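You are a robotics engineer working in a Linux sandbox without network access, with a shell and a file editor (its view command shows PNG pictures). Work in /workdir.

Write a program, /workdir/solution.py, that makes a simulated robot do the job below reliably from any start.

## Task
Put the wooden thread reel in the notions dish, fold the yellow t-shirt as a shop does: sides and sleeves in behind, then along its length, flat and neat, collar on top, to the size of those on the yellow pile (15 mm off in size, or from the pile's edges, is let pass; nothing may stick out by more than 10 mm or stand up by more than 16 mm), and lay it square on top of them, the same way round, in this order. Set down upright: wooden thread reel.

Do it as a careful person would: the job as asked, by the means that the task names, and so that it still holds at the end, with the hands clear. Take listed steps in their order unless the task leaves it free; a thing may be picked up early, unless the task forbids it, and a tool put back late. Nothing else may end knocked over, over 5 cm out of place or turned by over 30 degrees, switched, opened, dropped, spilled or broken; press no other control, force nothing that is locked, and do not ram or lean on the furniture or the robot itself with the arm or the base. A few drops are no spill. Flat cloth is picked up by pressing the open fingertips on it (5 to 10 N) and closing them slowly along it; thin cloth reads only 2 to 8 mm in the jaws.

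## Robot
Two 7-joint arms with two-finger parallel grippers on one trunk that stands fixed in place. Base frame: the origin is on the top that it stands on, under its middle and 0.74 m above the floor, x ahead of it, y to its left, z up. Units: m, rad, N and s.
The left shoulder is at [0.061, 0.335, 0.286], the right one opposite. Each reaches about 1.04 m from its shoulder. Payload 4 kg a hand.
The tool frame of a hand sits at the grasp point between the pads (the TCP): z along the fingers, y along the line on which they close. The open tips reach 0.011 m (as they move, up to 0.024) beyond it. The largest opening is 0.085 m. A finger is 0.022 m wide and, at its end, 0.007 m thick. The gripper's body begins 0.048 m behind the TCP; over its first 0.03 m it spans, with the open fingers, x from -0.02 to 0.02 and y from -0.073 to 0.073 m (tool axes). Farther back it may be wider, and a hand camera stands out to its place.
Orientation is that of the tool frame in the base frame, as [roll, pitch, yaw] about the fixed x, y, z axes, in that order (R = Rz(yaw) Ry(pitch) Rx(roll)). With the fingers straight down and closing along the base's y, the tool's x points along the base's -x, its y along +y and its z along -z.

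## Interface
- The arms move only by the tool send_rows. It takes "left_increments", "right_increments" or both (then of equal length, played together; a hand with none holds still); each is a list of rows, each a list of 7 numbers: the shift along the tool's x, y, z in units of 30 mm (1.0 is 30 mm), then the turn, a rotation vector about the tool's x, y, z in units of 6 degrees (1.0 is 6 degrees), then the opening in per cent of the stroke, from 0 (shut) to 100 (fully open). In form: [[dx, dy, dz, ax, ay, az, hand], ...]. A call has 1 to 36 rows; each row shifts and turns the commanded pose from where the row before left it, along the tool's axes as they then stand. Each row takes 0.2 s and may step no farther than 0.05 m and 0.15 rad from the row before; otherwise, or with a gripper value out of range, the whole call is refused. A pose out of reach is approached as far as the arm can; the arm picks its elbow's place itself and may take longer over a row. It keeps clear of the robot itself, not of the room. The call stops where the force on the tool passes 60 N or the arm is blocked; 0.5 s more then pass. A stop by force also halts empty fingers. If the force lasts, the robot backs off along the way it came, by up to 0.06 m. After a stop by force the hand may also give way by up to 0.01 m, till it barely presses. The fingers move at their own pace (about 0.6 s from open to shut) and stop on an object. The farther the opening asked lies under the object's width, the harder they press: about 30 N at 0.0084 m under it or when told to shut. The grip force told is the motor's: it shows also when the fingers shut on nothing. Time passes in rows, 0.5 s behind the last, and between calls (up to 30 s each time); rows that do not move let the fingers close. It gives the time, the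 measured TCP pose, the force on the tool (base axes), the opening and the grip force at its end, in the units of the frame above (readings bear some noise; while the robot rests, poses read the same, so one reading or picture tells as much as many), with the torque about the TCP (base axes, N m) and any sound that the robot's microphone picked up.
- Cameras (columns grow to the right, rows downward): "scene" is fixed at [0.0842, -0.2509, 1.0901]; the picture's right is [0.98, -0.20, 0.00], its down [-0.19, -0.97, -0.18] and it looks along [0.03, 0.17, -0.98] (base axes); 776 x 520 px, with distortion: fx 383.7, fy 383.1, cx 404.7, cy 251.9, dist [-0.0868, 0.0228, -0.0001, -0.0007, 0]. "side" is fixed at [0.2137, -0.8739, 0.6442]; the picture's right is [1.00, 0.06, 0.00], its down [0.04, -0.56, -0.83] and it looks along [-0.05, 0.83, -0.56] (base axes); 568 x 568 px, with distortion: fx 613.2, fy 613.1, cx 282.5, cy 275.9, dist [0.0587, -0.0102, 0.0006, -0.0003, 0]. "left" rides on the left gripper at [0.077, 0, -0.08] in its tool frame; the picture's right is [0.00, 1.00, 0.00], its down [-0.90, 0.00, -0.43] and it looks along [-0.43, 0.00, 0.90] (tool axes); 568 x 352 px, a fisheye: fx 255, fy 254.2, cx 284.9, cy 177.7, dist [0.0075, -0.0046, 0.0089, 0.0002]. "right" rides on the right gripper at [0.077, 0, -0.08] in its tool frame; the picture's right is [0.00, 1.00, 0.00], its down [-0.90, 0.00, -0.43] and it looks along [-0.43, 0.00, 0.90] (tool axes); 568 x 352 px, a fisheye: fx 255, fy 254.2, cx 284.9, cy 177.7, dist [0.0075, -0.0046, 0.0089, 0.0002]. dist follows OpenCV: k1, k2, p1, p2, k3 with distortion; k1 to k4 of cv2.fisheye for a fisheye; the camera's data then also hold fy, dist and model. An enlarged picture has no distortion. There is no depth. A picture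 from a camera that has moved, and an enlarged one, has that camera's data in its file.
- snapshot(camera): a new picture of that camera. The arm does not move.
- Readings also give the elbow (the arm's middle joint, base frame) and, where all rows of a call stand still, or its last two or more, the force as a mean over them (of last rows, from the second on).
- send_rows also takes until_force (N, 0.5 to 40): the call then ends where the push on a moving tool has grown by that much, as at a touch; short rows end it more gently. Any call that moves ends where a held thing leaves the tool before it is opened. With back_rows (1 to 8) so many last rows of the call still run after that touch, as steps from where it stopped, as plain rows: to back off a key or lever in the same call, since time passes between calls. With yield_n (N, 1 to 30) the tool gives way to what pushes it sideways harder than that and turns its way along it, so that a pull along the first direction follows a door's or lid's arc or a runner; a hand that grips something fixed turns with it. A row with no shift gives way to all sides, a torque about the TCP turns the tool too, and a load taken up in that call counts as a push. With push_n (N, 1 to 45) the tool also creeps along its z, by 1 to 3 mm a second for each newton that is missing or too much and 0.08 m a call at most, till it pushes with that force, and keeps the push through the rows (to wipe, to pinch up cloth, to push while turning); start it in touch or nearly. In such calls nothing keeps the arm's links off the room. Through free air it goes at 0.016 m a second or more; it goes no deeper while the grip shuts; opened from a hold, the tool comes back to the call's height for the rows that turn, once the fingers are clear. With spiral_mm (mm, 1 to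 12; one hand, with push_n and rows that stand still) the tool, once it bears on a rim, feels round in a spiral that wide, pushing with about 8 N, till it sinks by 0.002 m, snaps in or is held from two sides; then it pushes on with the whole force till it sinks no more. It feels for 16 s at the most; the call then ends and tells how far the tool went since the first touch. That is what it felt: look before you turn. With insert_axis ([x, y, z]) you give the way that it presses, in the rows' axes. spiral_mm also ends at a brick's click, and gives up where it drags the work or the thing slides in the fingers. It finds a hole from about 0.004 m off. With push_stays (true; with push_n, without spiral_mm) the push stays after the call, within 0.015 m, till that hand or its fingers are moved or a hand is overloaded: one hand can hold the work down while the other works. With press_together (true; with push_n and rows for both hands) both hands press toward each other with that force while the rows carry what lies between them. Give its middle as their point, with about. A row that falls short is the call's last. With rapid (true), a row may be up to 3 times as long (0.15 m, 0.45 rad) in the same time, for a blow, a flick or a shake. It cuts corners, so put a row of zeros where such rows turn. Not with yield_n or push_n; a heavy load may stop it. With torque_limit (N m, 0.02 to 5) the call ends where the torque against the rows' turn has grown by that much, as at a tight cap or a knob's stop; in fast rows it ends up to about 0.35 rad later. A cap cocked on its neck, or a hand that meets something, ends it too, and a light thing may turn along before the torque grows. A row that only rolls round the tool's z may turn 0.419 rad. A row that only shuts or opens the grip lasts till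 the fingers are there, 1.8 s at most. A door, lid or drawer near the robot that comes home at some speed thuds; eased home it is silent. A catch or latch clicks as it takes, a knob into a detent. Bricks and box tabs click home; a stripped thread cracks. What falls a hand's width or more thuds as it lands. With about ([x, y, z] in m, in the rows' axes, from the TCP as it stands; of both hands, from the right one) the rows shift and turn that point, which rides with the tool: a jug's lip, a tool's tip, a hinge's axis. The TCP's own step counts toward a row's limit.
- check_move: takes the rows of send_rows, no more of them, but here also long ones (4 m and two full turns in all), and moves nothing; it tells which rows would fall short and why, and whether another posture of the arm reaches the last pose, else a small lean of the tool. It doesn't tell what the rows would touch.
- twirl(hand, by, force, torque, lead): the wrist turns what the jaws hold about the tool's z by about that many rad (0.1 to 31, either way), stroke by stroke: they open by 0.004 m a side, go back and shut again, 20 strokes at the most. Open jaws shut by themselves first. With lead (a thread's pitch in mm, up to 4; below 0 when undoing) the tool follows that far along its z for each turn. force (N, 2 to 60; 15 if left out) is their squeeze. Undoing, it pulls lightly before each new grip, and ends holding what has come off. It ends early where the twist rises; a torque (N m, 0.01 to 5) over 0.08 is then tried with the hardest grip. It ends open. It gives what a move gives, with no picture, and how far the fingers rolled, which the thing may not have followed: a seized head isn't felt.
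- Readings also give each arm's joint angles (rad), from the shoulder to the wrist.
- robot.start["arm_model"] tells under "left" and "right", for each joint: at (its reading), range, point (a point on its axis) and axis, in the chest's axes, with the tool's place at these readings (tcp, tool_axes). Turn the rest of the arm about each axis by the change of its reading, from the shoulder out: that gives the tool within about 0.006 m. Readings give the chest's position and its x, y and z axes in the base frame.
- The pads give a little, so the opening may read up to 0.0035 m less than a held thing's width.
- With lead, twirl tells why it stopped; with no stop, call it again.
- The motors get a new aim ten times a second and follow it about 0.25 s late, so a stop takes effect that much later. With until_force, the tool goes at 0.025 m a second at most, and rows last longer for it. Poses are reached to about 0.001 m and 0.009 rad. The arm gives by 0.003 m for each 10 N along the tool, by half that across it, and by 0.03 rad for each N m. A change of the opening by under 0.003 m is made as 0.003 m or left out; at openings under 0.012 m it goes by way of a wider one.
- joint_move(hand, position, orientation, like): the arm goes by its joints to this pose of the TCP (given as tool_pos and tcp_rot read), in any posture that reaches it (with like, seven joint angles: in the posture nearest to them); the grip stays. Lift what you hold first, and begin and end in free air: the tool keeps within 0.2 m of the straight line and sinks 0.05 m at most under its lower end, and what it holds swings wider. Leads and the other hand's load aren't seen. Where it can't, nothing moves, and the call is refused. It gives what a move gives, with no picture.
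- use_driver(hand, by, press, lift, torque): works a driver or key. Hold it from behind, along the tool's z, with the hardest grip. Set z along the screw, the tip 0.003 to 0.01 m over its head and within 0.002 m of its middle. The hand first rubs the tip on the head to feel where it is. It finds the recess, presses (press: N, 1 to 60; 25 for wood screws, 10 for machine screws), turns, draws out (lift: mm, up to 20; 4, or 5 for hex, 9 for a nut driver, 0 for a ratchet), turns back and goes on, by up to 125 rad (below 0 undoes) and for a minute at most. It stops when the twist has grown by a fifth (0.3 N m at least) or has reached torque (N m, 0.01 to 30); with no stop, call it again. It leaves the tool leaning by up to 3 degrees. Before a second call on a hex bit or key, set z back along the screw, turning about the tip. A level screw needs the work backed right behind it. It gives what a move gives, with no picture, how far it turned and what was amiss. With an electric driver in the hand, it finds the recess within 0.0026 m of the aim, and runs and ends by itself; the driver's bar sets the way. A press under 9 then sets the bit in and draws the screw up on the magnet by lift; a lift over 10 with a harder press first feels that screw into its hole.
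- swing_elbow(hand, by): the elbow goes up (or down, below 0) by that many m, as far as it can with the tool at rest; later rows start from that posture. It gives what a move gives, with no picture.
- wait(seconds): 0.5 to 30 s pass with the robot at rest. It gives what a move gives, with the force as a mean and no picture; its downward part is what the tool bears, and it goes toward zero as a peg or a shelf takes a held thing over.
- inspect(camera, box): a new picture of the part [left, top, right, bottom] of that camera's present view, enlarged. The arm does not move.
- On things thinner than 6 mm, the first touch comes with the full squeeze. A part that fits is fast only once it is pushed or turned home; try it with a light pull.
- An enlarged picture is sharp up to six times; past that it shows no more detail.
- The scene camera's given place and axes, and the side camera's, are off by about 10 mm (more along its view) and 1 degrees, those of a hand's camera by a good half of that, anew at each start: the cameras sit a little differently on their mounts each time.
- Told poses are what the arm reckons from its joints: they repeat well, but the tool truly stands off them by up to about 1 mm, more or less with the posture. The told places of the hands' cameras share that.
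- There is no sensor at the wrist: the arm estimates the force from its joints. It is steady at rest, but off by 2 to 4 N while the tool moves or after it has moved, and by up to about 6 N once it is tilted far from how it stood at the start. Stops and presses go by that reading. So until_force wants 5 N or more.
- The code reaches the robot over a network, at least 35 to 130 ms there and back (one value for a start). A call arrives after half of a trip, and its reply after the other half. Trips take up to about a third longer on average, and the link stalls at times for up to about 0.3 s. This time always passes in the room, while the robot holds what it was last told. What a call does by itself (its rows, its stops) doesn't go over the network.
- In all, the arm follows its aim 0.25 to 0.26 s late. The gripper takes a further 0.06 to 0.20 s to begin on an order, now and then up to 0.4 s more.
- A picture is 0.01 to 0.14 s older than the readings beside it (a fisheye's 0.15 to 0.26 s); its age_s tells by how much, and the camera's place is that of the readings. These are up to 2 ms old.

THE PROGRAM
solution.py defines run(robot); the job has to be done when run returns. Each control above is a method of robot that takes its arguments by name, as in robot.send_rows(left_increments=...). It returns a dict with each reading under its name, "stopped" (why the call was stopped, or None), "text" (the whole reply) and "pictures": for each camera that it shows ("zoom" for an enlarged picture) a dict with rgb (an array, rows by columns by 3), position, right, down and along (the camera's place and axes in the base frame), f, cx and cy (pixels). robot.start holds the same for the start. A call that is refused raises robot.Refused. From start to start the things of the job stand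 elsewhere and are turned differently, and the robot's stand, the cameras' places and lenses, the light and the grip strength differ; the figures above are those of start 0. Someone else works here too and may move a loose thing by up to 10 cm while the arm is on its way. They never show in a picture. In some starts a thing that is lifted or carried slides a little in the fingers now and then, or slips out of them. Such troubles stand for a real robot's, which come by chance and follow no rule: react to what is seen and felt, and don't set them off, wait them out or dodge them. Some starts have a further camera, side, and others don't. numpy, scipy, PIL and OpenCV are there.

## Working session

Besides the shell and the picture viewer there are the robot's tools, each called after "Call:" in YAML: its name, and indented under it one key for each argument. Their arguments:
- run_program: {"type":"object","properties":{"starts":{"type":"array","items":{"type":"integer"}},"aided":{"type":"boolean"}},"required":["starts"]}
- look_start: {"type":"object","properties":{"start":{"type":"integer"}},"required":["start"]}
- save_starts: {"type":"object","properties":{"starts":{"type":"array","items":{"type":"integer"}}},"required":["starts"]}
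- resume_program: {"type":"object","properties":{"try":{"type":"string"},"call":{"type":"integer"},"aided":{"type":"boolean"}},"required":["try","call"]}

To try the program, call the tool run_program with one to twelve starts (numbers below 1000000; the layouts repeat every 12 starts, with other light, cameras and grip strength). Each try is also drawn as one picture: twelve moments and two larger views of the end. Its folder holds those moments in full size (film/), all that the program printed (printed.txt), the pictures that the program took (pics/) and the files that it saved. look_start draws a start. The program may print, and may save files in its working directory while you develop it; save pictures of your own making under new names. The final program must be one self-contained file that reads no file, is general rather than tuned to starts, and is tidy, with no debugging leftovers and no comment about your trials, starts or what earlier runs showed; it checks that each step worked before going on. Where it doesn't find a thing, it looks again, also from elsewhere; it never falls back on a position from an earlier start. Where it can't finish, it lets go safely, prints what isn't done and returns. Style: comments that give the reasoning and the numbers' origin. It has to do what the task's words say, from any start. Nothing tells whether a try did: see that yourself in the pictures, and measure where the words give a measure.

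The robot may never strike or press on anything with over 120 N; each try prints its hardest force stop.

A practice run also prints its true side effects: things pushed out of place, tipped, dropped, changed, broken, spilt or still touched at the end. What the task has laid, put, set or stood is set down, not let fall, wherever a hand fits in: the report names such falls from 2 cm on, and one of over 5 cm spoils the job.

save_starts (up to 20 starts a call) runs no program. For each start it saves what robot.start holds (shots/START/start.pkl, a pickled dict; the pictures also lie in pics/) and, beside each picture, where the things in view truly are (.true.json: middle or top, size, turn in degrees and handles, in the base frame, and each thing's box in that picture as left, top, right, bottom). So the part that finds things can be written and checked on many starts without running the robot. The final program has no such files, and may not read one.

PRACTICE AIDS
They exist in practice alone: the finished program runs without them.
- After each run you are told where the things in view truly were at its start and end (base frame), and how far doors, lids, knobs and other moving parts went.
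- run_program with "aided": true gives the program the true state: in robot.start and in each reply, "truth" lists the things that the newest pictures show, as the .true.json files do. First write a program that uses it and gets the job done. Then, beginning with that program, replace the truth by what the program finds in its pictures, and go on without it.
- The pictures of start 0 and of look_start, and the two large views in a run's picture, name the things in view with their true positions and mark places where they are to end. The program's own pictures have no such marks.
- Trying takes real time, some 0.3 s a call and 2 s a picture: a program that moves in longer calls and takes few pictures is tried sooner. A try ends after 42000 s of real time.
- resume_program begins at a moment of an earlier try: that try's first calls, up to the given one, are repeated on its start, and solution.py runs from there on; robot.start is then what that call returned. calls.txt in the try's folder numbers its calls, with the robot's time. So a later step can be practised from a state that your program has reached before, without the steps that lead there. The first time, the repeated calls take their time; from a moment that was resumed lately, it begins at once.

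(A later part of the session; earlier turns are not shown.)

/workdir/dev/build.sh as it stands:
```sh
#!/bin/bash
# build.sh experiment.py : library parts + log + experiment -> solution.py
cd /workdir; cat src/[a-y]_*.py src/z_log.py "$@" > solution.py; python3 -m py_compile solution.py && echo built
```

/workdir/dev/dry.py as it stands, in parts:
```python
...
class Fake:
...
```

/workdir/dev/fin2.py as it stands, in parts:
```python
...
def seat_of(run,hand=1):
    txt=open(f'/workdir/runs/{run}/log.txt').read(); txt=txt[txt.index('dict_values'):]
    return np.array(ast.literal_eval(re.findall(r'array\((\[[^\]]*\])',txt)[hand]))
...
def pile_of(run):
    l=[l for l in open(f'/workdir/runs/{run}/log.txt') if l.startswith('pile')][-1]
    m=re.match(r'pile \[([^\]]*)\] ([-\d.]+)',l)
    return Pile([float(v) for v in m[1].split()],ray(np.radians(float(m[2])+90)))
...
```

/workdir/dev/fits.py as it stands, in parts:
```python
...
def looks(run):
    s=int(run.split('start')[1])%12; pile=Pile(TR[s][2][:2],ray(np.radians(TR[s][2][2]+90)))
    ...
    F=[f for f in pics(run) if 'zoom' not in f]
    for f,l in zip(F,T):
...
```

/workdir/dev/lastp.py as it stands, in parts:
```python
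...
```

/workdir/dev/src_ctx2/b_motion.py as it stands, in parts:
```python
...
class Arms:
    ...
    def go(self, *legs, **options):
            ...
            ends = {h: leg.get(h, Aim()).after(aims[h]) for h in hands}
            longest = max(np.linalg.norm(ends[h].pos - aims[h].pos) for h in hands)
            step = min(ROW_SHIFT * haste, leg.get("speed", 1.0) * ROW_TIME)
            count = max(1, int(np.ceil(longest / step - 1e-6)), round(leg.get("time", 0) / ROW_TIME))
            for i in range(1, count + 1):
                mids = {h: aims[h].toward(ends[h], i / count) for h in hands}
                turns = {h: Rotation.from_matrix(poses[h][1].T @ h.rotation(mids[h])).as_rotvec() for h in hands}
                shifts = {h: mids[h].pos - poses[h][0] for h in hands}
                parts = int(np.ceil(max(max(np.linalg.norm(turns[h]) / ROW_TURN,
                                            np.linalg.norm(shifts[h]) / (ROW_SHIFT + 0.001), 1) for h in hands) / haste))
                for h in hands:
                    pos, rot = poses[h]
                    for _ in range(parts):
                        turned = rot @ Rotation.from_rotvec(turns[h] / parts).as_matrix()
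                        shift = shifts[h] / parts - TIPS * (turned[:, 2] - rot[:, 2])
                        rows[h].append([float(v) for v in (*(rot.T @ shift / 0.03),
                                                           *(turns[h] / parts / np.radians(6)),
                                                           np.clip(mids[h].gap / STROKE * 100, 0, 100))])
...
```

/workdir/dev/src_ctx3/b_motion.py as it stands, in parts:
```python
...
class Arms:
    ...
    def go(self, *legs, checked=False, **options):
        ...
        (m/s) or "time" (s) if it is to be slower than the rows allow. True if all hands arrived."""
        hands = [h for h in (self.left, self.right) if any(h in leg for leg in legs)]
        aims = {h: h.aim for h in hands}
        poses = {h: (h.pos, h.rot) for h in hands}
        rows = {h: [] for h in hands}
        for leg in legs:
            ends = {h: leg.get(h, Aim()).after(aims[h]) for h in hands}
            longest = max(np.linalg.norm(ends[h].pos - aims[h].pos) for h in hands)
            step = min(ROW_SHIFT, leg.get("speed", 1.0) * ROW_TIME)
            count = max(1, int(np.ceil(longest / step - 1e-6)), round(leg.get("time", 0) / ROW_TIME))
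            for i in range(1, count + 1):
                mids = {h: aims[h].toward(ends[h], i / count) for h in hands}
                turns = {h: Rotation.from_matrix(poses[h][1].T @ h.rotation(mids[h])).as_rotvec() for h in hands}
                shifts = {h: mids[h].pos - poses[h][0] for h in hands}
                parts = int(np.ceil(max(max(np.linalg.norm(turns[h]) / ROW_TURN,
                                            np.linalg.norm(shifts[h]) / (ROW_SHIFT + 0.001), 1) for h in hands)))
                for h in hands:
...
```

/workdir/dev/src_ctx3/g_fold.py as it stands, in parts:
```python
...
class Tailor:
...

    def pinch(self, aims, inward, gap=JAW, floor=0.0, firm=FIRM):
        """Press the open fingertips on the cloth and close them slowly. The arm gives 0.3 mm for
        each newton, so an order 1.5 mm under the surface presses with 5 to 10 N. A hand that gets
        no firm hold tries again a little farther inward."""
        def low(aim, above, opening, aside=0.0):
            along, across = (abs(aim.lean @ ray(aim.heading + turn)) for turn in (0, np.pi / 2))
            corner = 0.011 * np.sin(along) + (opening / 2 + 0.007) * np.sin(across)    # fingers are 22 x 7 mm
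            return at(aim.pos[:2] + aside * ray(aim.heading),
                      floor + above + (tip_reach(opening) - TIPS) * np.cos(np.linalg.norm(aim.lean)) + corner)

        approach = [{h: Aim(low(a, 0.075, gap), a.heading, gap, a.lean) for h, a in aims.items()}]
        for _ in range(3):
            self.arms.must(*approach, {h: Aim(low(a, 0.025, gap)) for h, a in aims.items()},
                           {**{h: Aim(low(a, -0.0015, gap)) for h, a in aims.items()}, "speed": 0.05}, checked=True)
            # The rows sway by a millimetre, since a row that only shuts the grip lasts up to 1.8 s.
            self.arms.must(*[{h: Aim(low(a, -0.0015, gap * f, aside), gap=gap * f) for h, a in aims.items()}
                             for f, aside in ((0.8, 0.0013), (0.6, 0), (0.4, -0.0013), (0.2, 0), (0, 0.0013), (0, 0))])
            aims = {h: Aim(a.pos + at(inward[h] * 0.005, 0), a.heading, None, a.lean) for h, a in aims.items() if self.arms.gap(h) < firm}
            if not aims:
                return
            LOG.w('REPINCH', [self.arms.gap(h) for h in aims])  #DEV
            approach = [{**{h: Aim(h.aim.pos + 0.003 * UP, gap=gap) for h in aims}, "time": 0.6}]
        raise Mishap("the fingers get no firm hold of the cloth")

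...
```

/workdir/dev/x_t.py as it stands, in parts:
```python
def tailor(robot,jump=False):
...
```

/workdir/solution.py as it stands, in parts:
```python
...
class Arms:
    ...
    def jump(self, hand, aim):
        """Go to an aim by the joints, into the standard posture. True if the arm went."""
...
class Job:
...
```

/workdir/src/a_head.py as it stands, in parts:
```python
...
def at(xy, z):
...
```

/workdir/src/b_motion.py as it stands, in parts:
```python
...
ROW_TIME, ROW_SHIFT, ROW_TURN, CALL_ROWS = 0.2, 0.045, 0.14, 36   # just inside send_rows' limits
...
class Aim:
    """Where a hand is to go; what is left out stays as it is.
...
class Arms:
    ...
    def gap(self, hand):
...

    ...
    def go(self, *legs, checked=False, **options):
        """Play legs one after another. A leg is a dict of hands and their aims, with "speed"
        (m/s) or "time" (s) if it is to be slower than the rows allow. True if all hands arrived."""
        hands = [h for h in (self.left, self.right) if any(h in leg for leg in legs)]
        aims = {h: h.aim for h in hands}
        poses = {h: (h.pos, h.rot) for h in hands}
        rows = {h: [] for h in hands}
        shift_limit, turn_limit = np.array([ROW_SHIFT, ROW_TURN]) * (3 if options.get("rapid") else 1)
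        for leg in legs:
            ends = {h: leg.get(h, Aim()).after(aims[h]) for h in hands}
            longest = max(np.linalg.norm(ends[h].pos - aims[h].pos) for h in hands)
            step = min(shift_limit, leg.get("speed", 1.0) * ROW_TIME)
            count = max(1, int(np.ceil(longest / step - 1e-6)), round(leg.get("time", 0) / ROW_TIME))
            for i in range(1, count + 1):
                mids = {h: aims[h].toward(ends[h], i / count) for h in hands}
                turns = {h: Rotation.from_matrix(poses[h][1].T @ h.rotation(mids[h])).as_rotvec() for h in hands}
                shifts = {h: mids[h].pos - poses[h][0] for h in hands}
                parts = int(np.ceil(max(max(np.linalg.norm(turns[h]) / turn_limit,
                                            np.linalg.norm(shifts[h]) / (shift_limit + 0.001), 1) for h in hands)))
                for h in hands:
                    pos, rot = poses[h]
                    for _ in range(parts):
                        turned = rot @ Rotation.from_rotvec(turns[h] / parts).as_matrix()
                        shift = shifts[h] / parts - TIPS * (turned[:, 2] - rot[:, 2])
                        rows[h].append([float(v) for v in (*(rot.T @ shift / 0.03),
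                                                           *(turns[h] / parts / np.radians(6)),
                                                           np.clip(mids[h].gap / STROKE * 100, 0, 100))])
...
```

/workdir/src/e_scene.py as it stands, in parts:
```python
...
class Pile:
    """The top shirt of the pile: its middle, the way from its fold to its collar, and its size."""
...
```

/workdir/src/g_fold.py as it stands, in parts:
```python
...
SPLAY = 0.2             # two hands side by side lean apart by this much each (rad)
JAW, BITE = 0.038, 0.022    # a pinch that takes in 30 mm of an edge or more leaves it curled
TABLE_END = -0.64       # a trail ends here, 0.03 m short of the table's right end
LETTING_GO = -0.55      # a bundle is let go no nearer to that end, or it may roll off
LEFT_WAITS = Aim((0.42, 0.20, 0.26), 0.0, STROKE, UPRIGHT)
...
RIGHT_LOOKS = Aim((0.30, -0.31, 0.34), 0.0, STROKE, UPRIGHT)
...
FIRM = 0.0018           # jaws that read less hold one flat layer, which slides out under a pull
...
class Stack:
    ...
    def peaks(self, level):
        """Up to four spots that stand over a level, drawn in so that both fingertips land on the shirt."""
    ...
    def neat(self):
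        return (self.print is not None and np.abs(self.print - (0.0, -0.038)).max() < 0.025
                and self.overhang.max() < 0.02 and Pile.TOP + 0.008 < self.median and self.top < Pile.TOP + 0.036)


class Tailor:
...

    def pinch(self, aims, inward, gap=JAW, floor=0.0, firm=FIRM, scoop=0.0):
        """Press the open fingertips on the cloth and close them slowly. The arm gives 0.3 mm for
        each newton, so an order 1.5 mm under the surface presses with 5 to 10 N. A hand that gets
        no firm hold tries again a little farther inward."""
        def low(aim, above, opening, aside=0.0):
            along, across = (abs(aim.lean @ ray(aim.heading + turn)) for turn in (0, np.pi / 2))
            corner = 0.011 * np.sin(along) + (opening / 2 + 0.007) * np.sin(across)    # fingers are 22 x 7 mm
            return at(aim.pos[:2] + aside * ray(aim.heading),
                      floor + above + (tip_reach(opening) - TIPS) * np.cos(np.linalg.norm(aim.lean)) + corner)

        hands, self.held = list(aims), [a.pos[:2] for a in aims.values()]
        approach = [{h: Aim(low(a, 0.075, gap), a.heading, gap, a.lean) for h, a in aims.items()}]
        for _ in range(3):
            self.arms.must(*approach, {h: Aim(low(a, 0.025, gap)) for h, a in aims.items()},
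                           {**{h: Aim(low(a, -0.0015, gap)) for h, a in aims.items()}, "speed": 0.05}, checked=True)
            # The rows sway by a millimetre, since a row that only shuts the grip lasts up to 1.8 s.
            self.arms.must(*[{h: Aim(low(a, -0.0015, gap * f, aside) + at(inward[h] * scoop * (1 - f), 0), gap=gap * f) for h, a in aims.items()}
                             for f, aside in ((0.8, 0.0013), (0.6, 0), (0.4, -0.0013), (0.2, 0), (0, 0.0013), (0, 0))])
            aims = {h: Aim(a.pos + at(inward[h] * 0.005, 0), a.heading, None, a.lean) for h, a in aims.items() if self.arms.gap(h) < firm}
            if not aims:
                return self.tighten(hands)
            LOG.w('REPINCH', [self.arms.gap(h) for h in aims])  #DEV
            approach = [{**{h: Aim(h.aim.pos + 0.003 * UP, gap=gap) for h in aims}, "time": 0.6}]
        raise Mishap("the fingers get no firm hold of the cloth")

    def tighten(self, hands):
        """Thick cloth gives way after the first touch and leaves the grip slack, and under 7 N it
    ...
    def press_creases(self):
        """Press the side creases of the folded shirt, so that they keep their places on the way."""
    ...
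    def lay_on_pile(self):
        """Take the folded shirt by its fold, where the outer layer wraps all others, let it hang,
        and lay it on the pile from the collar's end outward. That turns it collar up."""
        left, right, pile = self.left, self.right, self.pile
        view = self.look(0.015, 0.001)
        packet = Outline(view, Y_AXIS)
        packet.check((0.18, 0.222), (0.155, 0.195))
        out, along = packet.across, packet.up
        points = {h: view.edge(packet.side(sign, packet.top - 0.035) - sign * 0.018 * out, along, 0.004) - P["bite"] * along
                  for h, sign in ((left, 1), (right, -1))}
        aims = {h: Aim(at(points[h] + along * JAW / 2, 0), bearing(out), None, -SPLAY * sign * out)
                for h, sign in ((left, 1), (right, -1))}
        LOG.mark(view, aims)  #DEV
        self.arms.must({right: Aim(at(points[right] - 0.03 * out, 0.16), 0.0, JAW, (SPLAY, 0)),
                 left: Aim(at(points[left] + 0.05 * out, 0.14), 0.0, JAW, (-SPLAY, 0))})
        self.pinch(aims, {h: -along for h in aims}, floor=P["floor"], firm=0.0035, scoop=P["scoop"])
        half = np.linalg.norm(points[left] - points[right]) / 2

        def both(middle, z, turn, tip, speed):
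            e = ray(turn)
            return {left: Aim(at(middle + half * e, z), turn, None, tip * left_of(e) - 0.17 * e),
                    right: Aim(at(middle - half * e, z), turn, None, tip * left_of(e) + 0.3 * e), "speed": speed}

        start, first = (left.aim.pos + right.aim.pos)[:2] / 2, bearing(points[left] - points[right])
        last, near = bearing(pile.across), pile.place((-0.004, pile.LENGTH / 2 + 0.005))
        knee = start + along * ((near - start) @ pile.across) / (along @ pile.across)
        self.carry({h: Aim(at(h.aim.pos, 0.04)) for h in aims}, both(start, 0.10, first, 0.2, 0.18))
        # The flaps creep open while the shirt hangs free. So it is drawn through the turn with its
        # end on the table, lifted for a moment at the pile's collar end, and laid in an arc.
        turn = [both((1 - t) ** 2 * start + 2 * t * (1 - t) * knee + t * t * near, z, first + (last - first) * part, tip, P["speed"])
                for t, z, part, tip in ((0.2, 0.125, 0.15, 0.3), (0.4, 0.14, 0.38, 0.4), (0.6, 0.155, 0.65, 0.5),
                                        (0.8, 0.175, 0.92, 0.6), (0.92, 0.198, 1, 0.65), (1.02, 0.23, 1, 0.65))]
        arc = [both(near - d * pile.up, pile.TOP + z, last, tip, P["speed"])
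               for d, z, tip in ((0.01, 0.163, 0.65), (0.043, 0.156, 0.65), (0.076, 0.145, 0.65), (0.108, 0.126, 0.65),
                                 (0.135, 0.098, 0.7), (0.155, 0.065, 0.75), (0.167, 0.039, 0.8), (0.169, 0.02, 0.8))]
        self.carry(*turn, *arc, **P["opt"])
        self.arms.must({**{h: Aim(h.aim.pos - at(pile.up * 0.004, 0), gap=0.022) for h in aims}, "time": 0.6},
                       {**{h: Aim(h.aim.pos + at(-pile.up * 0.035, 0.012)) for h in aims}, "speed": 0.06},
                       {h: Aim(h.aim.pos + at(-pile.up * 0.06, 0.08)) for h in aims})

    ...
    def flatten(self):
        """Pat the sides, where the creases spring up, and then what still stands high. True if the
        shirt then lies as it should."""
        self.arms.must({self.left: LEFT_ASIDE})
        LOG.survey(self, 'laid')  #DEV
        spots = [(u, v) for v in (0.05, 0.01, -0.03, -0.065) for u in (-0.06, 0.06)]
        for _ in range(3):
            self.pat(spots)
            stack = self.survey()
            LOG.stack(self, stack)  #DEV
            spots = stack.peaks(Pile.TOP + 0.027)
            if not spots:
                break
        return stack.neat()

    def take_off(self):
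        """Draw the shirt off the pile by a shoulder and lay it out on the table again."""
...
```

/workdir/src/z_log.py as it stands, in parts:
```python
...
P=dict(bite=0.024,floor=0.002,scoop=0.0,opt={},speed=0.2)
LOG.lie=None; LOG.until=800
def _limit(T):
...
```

View /workdir/pics/a.png

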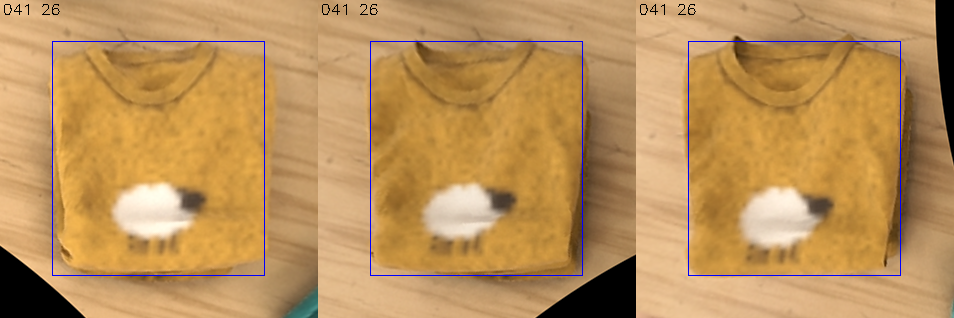

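```bash
cd /workdir; python3 - <<'E'
def sub(f,a,b,n=1):
    s=open(f).read(); assert s.count(a)>=1,(f,a); open(f,'w').write(s.replace(a,b) if n==0 else s.replace(a,b,n))
# take the experiment's knobs out again
sub('src/b_motion.py','''        shift_limit, turn_limit = np.array([ROW_SHIFT, ROW_TURN]) * (3 if options.get("rapid") else 1)
''','')
sub('src/b_motion.py','step = min(shift_limit, leg','step = min(ROW_SHIFT, leg')
sub('src/b_motion.py','np.linalg.norm(turns[h]) / turn_limit,','np.linalg.norm(turns[h]) / ROW_TURN,')
sub('src/b_motion.py','(shift_limit + 0.001), 1)','(ROW_SHIFT + 0.001), 1)')
sub('src/g_fold.py',', firm=FIRM, scoop=0.0):',', firm=FIRM):')
sub('src/g_fold.py',' + at(inward[h] * scoop * (1 - f), 0), gap=gap * f)',', gap=gap * f)')
sub('src/g_fold.py','P["bite"] * along','FOLD_BITE * along')
sub('src/g_fold.py','floor=P["floor"], firm=0.0035, scoop=P["scoop"])','floor=0.002, firm=0.0038)')
sub('src/g_fold.py',', **P["opt"])',')')
sub('src/g_fold.py','P["speed"]','0.2',0)
sub('src/g_fold.py','''leaves it curled
''','''leaves it curled
FOLD_BITE = 0.031       # at the fold the pinch has to reach the flaps inside, or the sleeves swing down
''')
sub('src/g_fold.py','''            aims = {h: Aim(a.pos + at(inward[h] * 0.005, 0), a.heading, None, a.lean) for h, a in aims.items() if self.arms.gap(h) < firm}
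            if not aims:
                return self.tighten(hands)
''','''            self.tighten(list(aims))
            aims = {h: Aim(a.pos + at(inward[h] * 0.005, 0), a.heading, None, a.lean) for h, a in aims.items() if self.arms.gap(h) < firm}
            if not aims:
                return
''')
sub('src/g_fold.py','hands, self.held = list(aims), [a.pos[:2] for a in aims.values()]','self.held = [a.pos[:2] for a in aims.values()]')
sub('src/g_fold.py','''        return (self.print is not None and np.abs(self.print - (0.0, -0.038)).max() < 0.025
                and self.overhang.max() < 0.02 and Pile.TOP + 0.008 < self.median and self.top < Pile.TOP + 0.036)''',
'''        return (self.print is not None and (np.abs(self.print - (-0.009, -0.045)) < (0.016, 0.014)).all()
                and self.beyond.max() < 0.013 and (self.overhang[:2] + self.overhang[2:]).max() < 0.013
                and Pile.TOP + 0.008 < self.median and self.top < Pile.TOP + 0.035)''')
sub('src/g_fold.py','stack.peaks(Pile.TOP + 0.027)','stack.peaks(Pile.TOP + 0.029)')
E
python3 dev/steps.py 033 | cut -c1-330; cat dev/steps.py
```

```text
24 [27]hEND
25 [29]hRRRMISHAP the fingers get no firm hold of the cl[29]h[40]ta31[73 0.85 -114]c[89 0.95 -80]c[88 0.95 -82]c[87 0.96 -81]c[87 0.95 -83]c[84 0.95 -82]c[84 0.94 -82]c[81 0.95 -81]Va35[66 0.86 -116]s[97 0.91 -86]c[83 0.93 -82]c[82 0.94 -83]c[79 0.92 -82]c[78 0.92 -84]c[80 0.91 -82]c[76 0.90 -83]Va43[76 0.92 -47]s[82 0.84 -71]va
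26 [29]hRRRMISHAP the fingers get no firm hold of the cl[29]h[44]ta33[76 0.86 -70]s[99 0.94 -84]c[93 0.97 -81]flpEND
27 [26]h[33]ta36[49 0.81 -98]va28[28]va48[82 0.94 -35]s!MISHAP a hand does not get to its place[82 0.95 -35]s!MISHAP a hand does not get to its place[60 0.65 -36]va!MISHAP a hand does not get to its place[45]va38[67 0.85 -181]Va42[64 0.88 -130]s[56 0.75 94]va41[57 0.80 88]va38[84 0.93 -111]c[87 0.97 -79]c[86 0.97 -79]c[84 0.96 -
28 [28]h[37]ta29[52 0.75 88]va28[42]va36[65 0.84 47]Va39[63 0.90 -57]s[49 0.64 54]vaRR42MISHAP the cloth is no longer in the fingers[35]va48[78 0.91 -58]s[93 0.93 -79]c[90 0.97 -83]c[88 0.96 -81]c[88 0.96 -82]c[86 0.96 -79]c[86 0.96 -81]c[87 0.94 -83]Va36MISHAP the cloth is no longer in the fingers[41]va43[61 0.85 96]Va45[86 0.9
29 [27]h[26]h[42]ta46[73 0.92 -49]s[72 0.76 63]va40[85 0.93 173]d46[76 0.95 -51]s[88 0.86 -77]c[93 0.96 -86]c[91 0.97 -81]flpREND
30 [28]h[25]h[36]ta30[52 0.77 149]va43[64 0.90 -61]s[96 0.95 -83]c[92 0.97 -82]c[89 0.96 -81]c[88 0.96 -81]c[89 0.95 -81]c[84 0.96 -80]c[86 0.95 -80]Va37[67 0.90 -84]s[94 0.92 -83]c[87 0.95 -77]c[83 0.95 -76]c[83 0.94 -80]c[80 0.93 -81]c[80 0.92 -82]c[79 0.92 -79]Va29[47]va38[88 0.92 177]d44[60 0.81 -62]va46[85 0.93 162]d47[65 0
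31 [27]h[38]ta29[56 0.77 -17]va34[72 0.87 -175]d42[50 0.70 -152]va35[84 0.88 -174]d45[41]va42[79 0.94 166]d44[68 0.92 -56]s[92 0.91 -78]c[93 0.96 -83]c[90 0.97 -81]c[90 0.97 -82]flpO[33]ta48[73 0.88 19]va31[73 0.90 81]Va46END
32 [30]hRRRMISHAP the fingers get no firm hold of the cl[30]h[38]ta25!MISHAP stopped in row 4 (right hand): the arm[21]vaMISHAP a hand does not get to its place[44]va46[79 0.91 -48]s[92 0.92 -79]c[92 0.96 -83]c[89 0.96 -80]flpO[34]h[45]ta28[61 0.79 97]va43[66 0.90 25]Va36[57 0.79 -57]va38[81 0.93 176]d43[47]va35[80 0.94 173]d41[
33 [28]h[41]ta26[64 0.83 -101]s[96 0.92 -79]c[85 0.95 -78]c[84 0.95 -79]c[84 0.94 -82]c[81 0.93 -80]c[80 0.93 -81]c[80 0.92 -81]Va30[50 0.77 -95]va45[87 0.94 166]d40[69 0.92 -58]s[90 0.86 -77]c[96 0.97 -81]c[91 0.97 -82]flpEND
34 [29]h[38]ta31[69 0.81 -116]va43[88 0.93 180]d48[75 0.93 -48]s[87 0.87 -75]c[95 0.97 -85]c[92 0.97 -83]c[91 0.96 -85]c[90 0.96 -85]c[89 0.97 -85]flpO[35]h[44]ta35[53 0.80 147]va45[87 0.93 172]d48[73 0.91 -57]s[94 0.92 -79]c[93 0.97 -84]c[89 0.96 -83]c[89 0.96 -85]c[86 0.96 -82]cEND
35 [27]h[37]ta28[65 0.84 -54]Va42[65 0.89 -126]s[73 0.83 -102]s[101 0.91 -69]s[96 0.94 -74]c[89 0.96 -80]flpEND
import sys,glob,re
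for r in sorted(glob.glob(f'/workdir/runs/{sys.argv[1]}_*')):
    o=[]
    for l in open(r+'/log.txt'):
        if l.startswith('lie'):
            m=re.search(r'\(np.float64\(([\d.]+)\), array\(\[([^\]]*)\]',l); a=float(l.split()[1])
            o.append(f'[{a*1000:.0f}'+(f' {float(m[1]):.2f} {float(m[2].split(",")[2])*57.3:.0f}' if m else '')+']')
        elif l.startswith('STEP'): o.append(l[5:50].strip() if l[5] in 'ME' else l[5])
        elif l.startswith('span'): o.append(f'{float(l.split()[1])*100:.0f}')
        elif l.startswith('REPINCH'): o.append('R')
        elif l.startswith(('CHECK','REFUSED')): o.append('!')
    print(r.split('start')[1],''.join(o))
```

```bash
cd /workdir; sed -i 's/^P=dict(bite.*$//; s/LOG.until=800/LOG.until=1000/' src/z_log.py; dev/build.sh dev/e29.py; cat dev/dry.py | head -40; cat dev/fits.py | head -30
```

```text
built
"""Dry run of solution.py against a fake robot: ideal motion, fixed pictures. Catches coding errors and row limits."""
import sys,pickle,numpy as np,os,importlib.util,json,tempfile
sys.path.insert(0,'/workdir/dev')
from cam import load
from scipy.spatial.transform import Rotation as Rot
class Fake:
    class Refused(Exception): pass
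    def __init__(s,start=0,pic='/workdir/runs/004_start0/pics/006_left'):
        s.start=pickle.load(open(f'/workdir/shots/{start}/start.pkl','rb')); s.r=dict(s.start); s.pic=load(pic)
        s.start['truth']=s.r['truth']=json.load(open(f'/workdir/shots/{start}/pics/000_scene.true.json'))['things']
    def send_rows(s,left_increments=None,right_increments=None,**k):
        s.r=dict(s.r)
        for h,rows in (('left',left_increments),('right',right_increments)):
            if not rows: continue
            json.dumps(rows); assert len(rows)<=36
            p=np.array(s.r[h+'_tool_pos']); R=Rot.from_euler('xyz',s.r[h+'_tcp_rot'])
            for r in rows:
                r=np.array(r); assert np.linalg.norm(r[:3])*0.03<=(0.15 if k.get('rapid') else 0.05) and np.linalg.norm(r[3:6])*np.radians(6)<=0.15 and 0<=r[6]<=100,r
                p=p+R.apply(r[:3]*0.03); R=R*Rot.from_rotvec(r[3:6]*np.radians(6))
            s.r[h+'_tool_pos']=p.tolist(); s.r[h+'_tcp_rot']=R.as_euler('xyz').tolist(); s.r[h+'_finger_gap']=max(r[6]*0.00085,0.004); n=len(rows)
        s.r['clock']+=n*0.2+0.6; return s.r
    def joint_move(s,hand,position,orientation,like):
        json.dumps([position,orientation,like]); s.r=dict(s.r); s.r[hand+'_tool_pos']=position; s.r[hand+'_tcp_rot']=orientation; s.r[hand+'_joint angles']=like; return s.r
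    def snapshot(s,camera): return {**s.r,'pictures':{camera:s.pic}}
    def inspect(s,camera,box): return {**s.r,'pictures':{'zoom':s.pic}}
    def wait(s,seconds): return s.r
if __name__=='__main__':
    spec=importlib.util.spec_from_file_location('sol','/workdir/solution.py'); m=importlib.util.module_from_spec(spec); spec.loader.exec_module(m)
    os.chdir(tempfile.mkdtemp()); m.run(Fake(*([0,sys.argv[1]] if len(sys.argv)>1 else []))); os.system("grep '^\\[' log.txt | cut -c1-80")
# fits.py TRY : fit_lie on all standard looks against truth
exec(open('/workdir/dev/off.py').read()); exec(open('/workdir/dev/truth.py').read())
import re,ast,pickle
def looks(run):
    s=int(run.split('start')[1])%12; pile=Pile(TR[s][2][:2],ray(np.radians(TR[s][2][2]+90)))
    T=[l for l in open(f'/workdir/runs/{run}/log.txt') if l.startswith('    T [')]
    F=[f for f in pics(run) if 'zoom' not in f]
    for f,l in zip(F,T):
        c=ast.literal_eval(l[6:l.index(' neck')]); n=ast.literal_eval(l[l.index('neck')+5:l.index(' open')])
        yield f,pile,np.array(c+[n])[:,:2],float(l.split('open')[1].split()[0])
OWN=np.array([(0.137,-0.39),(-0.137,-0.39),(-0.228,-0.105),(0.228,-0.105),(0,-0.018)])
def err(lie,t): return min((np.linalg.norm(lie.place(OWN*[s,1])-t,axis=1) for s in (1,-1)),key=np.sum)
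if __name__=='__main__':
  out=[]
  for r in sorted(glob.glob(f'/workdir/runs/{sys.argv[1]}_*')):
    run=r.split('/')[-1]
    for f,pile,t,op in looks(run):
        p=pic(f)
        if 'right' not in f or np.linalg.norm(p.place-(0.377,-0.31,0.44))>0.02: continue
        v=View(p,pile)
        if v.area<0.05 or (v.area<0.075 and op>0 and np.linalg.norm(t[0]-t[1])<0.12 and np.linalg.norm(t[2]-t[3])<0.15): continue
        lie=fit_lie(v); e=err(lie,t); d=np.abs(lie.outside(v.outline))
        out.append((lie.match,run[4:],f.split('/')[-1][:3],round(v.area,3),op,(e*1000).round().astype(int).tolist(),round(np.percentile(d,90)*1000),round(d.max()*1000),round(np.degrees(wrap(bearing(lie.up))))))
  for o in sorted(out): print(f'{o[0]:.3f}',*o[1:])
```

```bash
cd /workdir; cat > dev/t11.py <<'E'
exec(open('/workdir/dev/fin2.py').read().split("if __na"+"me__=='__main__':\n  ims")[0])
import tempfile,itertools
sys.path.insert(0,'/workdir/dev'); from dry import Fake
Fake.check_move=lambda s,**k:{'text':'every row is in reach'}
os.chdir(tempfile.mkdtemp())
run='041_start26'; F=[x[0] for x in looks(run)]; pile=pile_of(run)
def job(fs):
    r=Fake(pic=F[0][:-4] if F[0].endswith('.png') else F[0]); it=itertools.cycle([raw(f) for f in fs]); r.snapshot=lambda camera:{**r.r,'pictures':{camera:next(it)}}
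    J=Job(r); J.arms.jump(J.arms.left,LEFT_WAITS); J.arms.jump(J.arms.right,RIGHT_LOOKS); J.tailor.pile=pile; J.eyes.seats[J.arms.right]=seat_of(run); return J
J=job(F[:1]); J.tailor.press_creases(); J.tailor.lay_on_pile(); print('pile ok')
J=job(F[1:4]); print(J.tailor.flatten()); J.tailor.take_off()
os.system("grep '^N\\|^size\\|^STEP\\|^flaps' log.txt | cut -c1-200")
E
python3 dev/t11.py 2>&1 | tail; grep -n 'lean\b' src/g_fold.py | head -3; tail -5 solution.py
```

```text
N laid over [ 5. -3.  0. -2.] beyond [5. 3. 0. 2.] print [-13. -45.] med/top 0.0656 0.0764 10524 peaks [[0.048, -0.059], [-0.06, -0.077], [0.058, 0.023], [-0.029, -0.078]]
N  true [[-368, 12], [-424, 48], [-459, 91], [-342, 91], [-431, 99]] 0.093 [[-374, 165], [-472, 54], [-367, -43], [-290, 89]]
N pats over [ 5. -3.  0. -2.] beyond [5. 3. 0. 2.] print [-13. -45.] med/top 0.0656 0.0764 10524 peaks [[0.048, -0.059], [-0.06, -0.077], [0.058, 0.023], [-0.029, -0.078]]
N  true [[-368, 12], [-424, 48], [-459, 91], [-342, 91], [-431, 99]] 0.093 [[-374, 165], [-472, 54], [-367, -43], [-290, 89]]
N pats over [ 5. -3.  0. -2.] beyond [5. 3. 0. 2.] print [-13. -45.] med/top 0.0656 0.0764 10524 peaks [[0.048, -0.059], [-0.06, -0.077], [0.058, 0.023], [-0.029, -0.078]]
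N  true [[-368, 12], [-424, 48], [-459, 91], [-342, 91], [-431, 99]] 0.093 [[-374, 165], [-472, 54], [-367, -43], [-290, 89]]
N pats over [ 5. -3.  0. -2.] beyond [5. 3. 0. 2.] print [-13. -45.] med/top 0.0656 0.0764 10524 peaks [[0.048, -0.059], [-0.06, -0.077], [0.058, 0.023], [-0.029, -0.078]]
N  true [[-368, 12], [-424, 48], [-459, 91], [-342, 91], [-431, 99]] 0.093 [[-374, 165], [-472, 54], [-367, -43], [-290, 89]]
pile ok
False
15:SPLAY = 0.2             # two hands side by side lean apart by this much each (rad)
184:            along, across = (abs(aim.lean @ ray(aim.heading + turn)) for turn in (0, np.pi / 2))
187:                      floor + above + (tip_reach(opening) - TIPS) * np.cos(np.linalg.norm(aim.lean)) + corner)
    if t: LOG.w('N  true',[mm(p) for p in t['own_corners']+[t['neck']]],t['top_z'],[mm(p) for p in t['corners']]); LOG.w('FULL',t)
LOG.limit,LOG.stack,LOG.survey=_limit,_stack,lambda T,tag:_stack(T,T.survey(),tag)
def run(robot):
    Job(robot).run()
    LOG.w('STEP END'); print(''.join(s[0] for s in LOG.steps))
```

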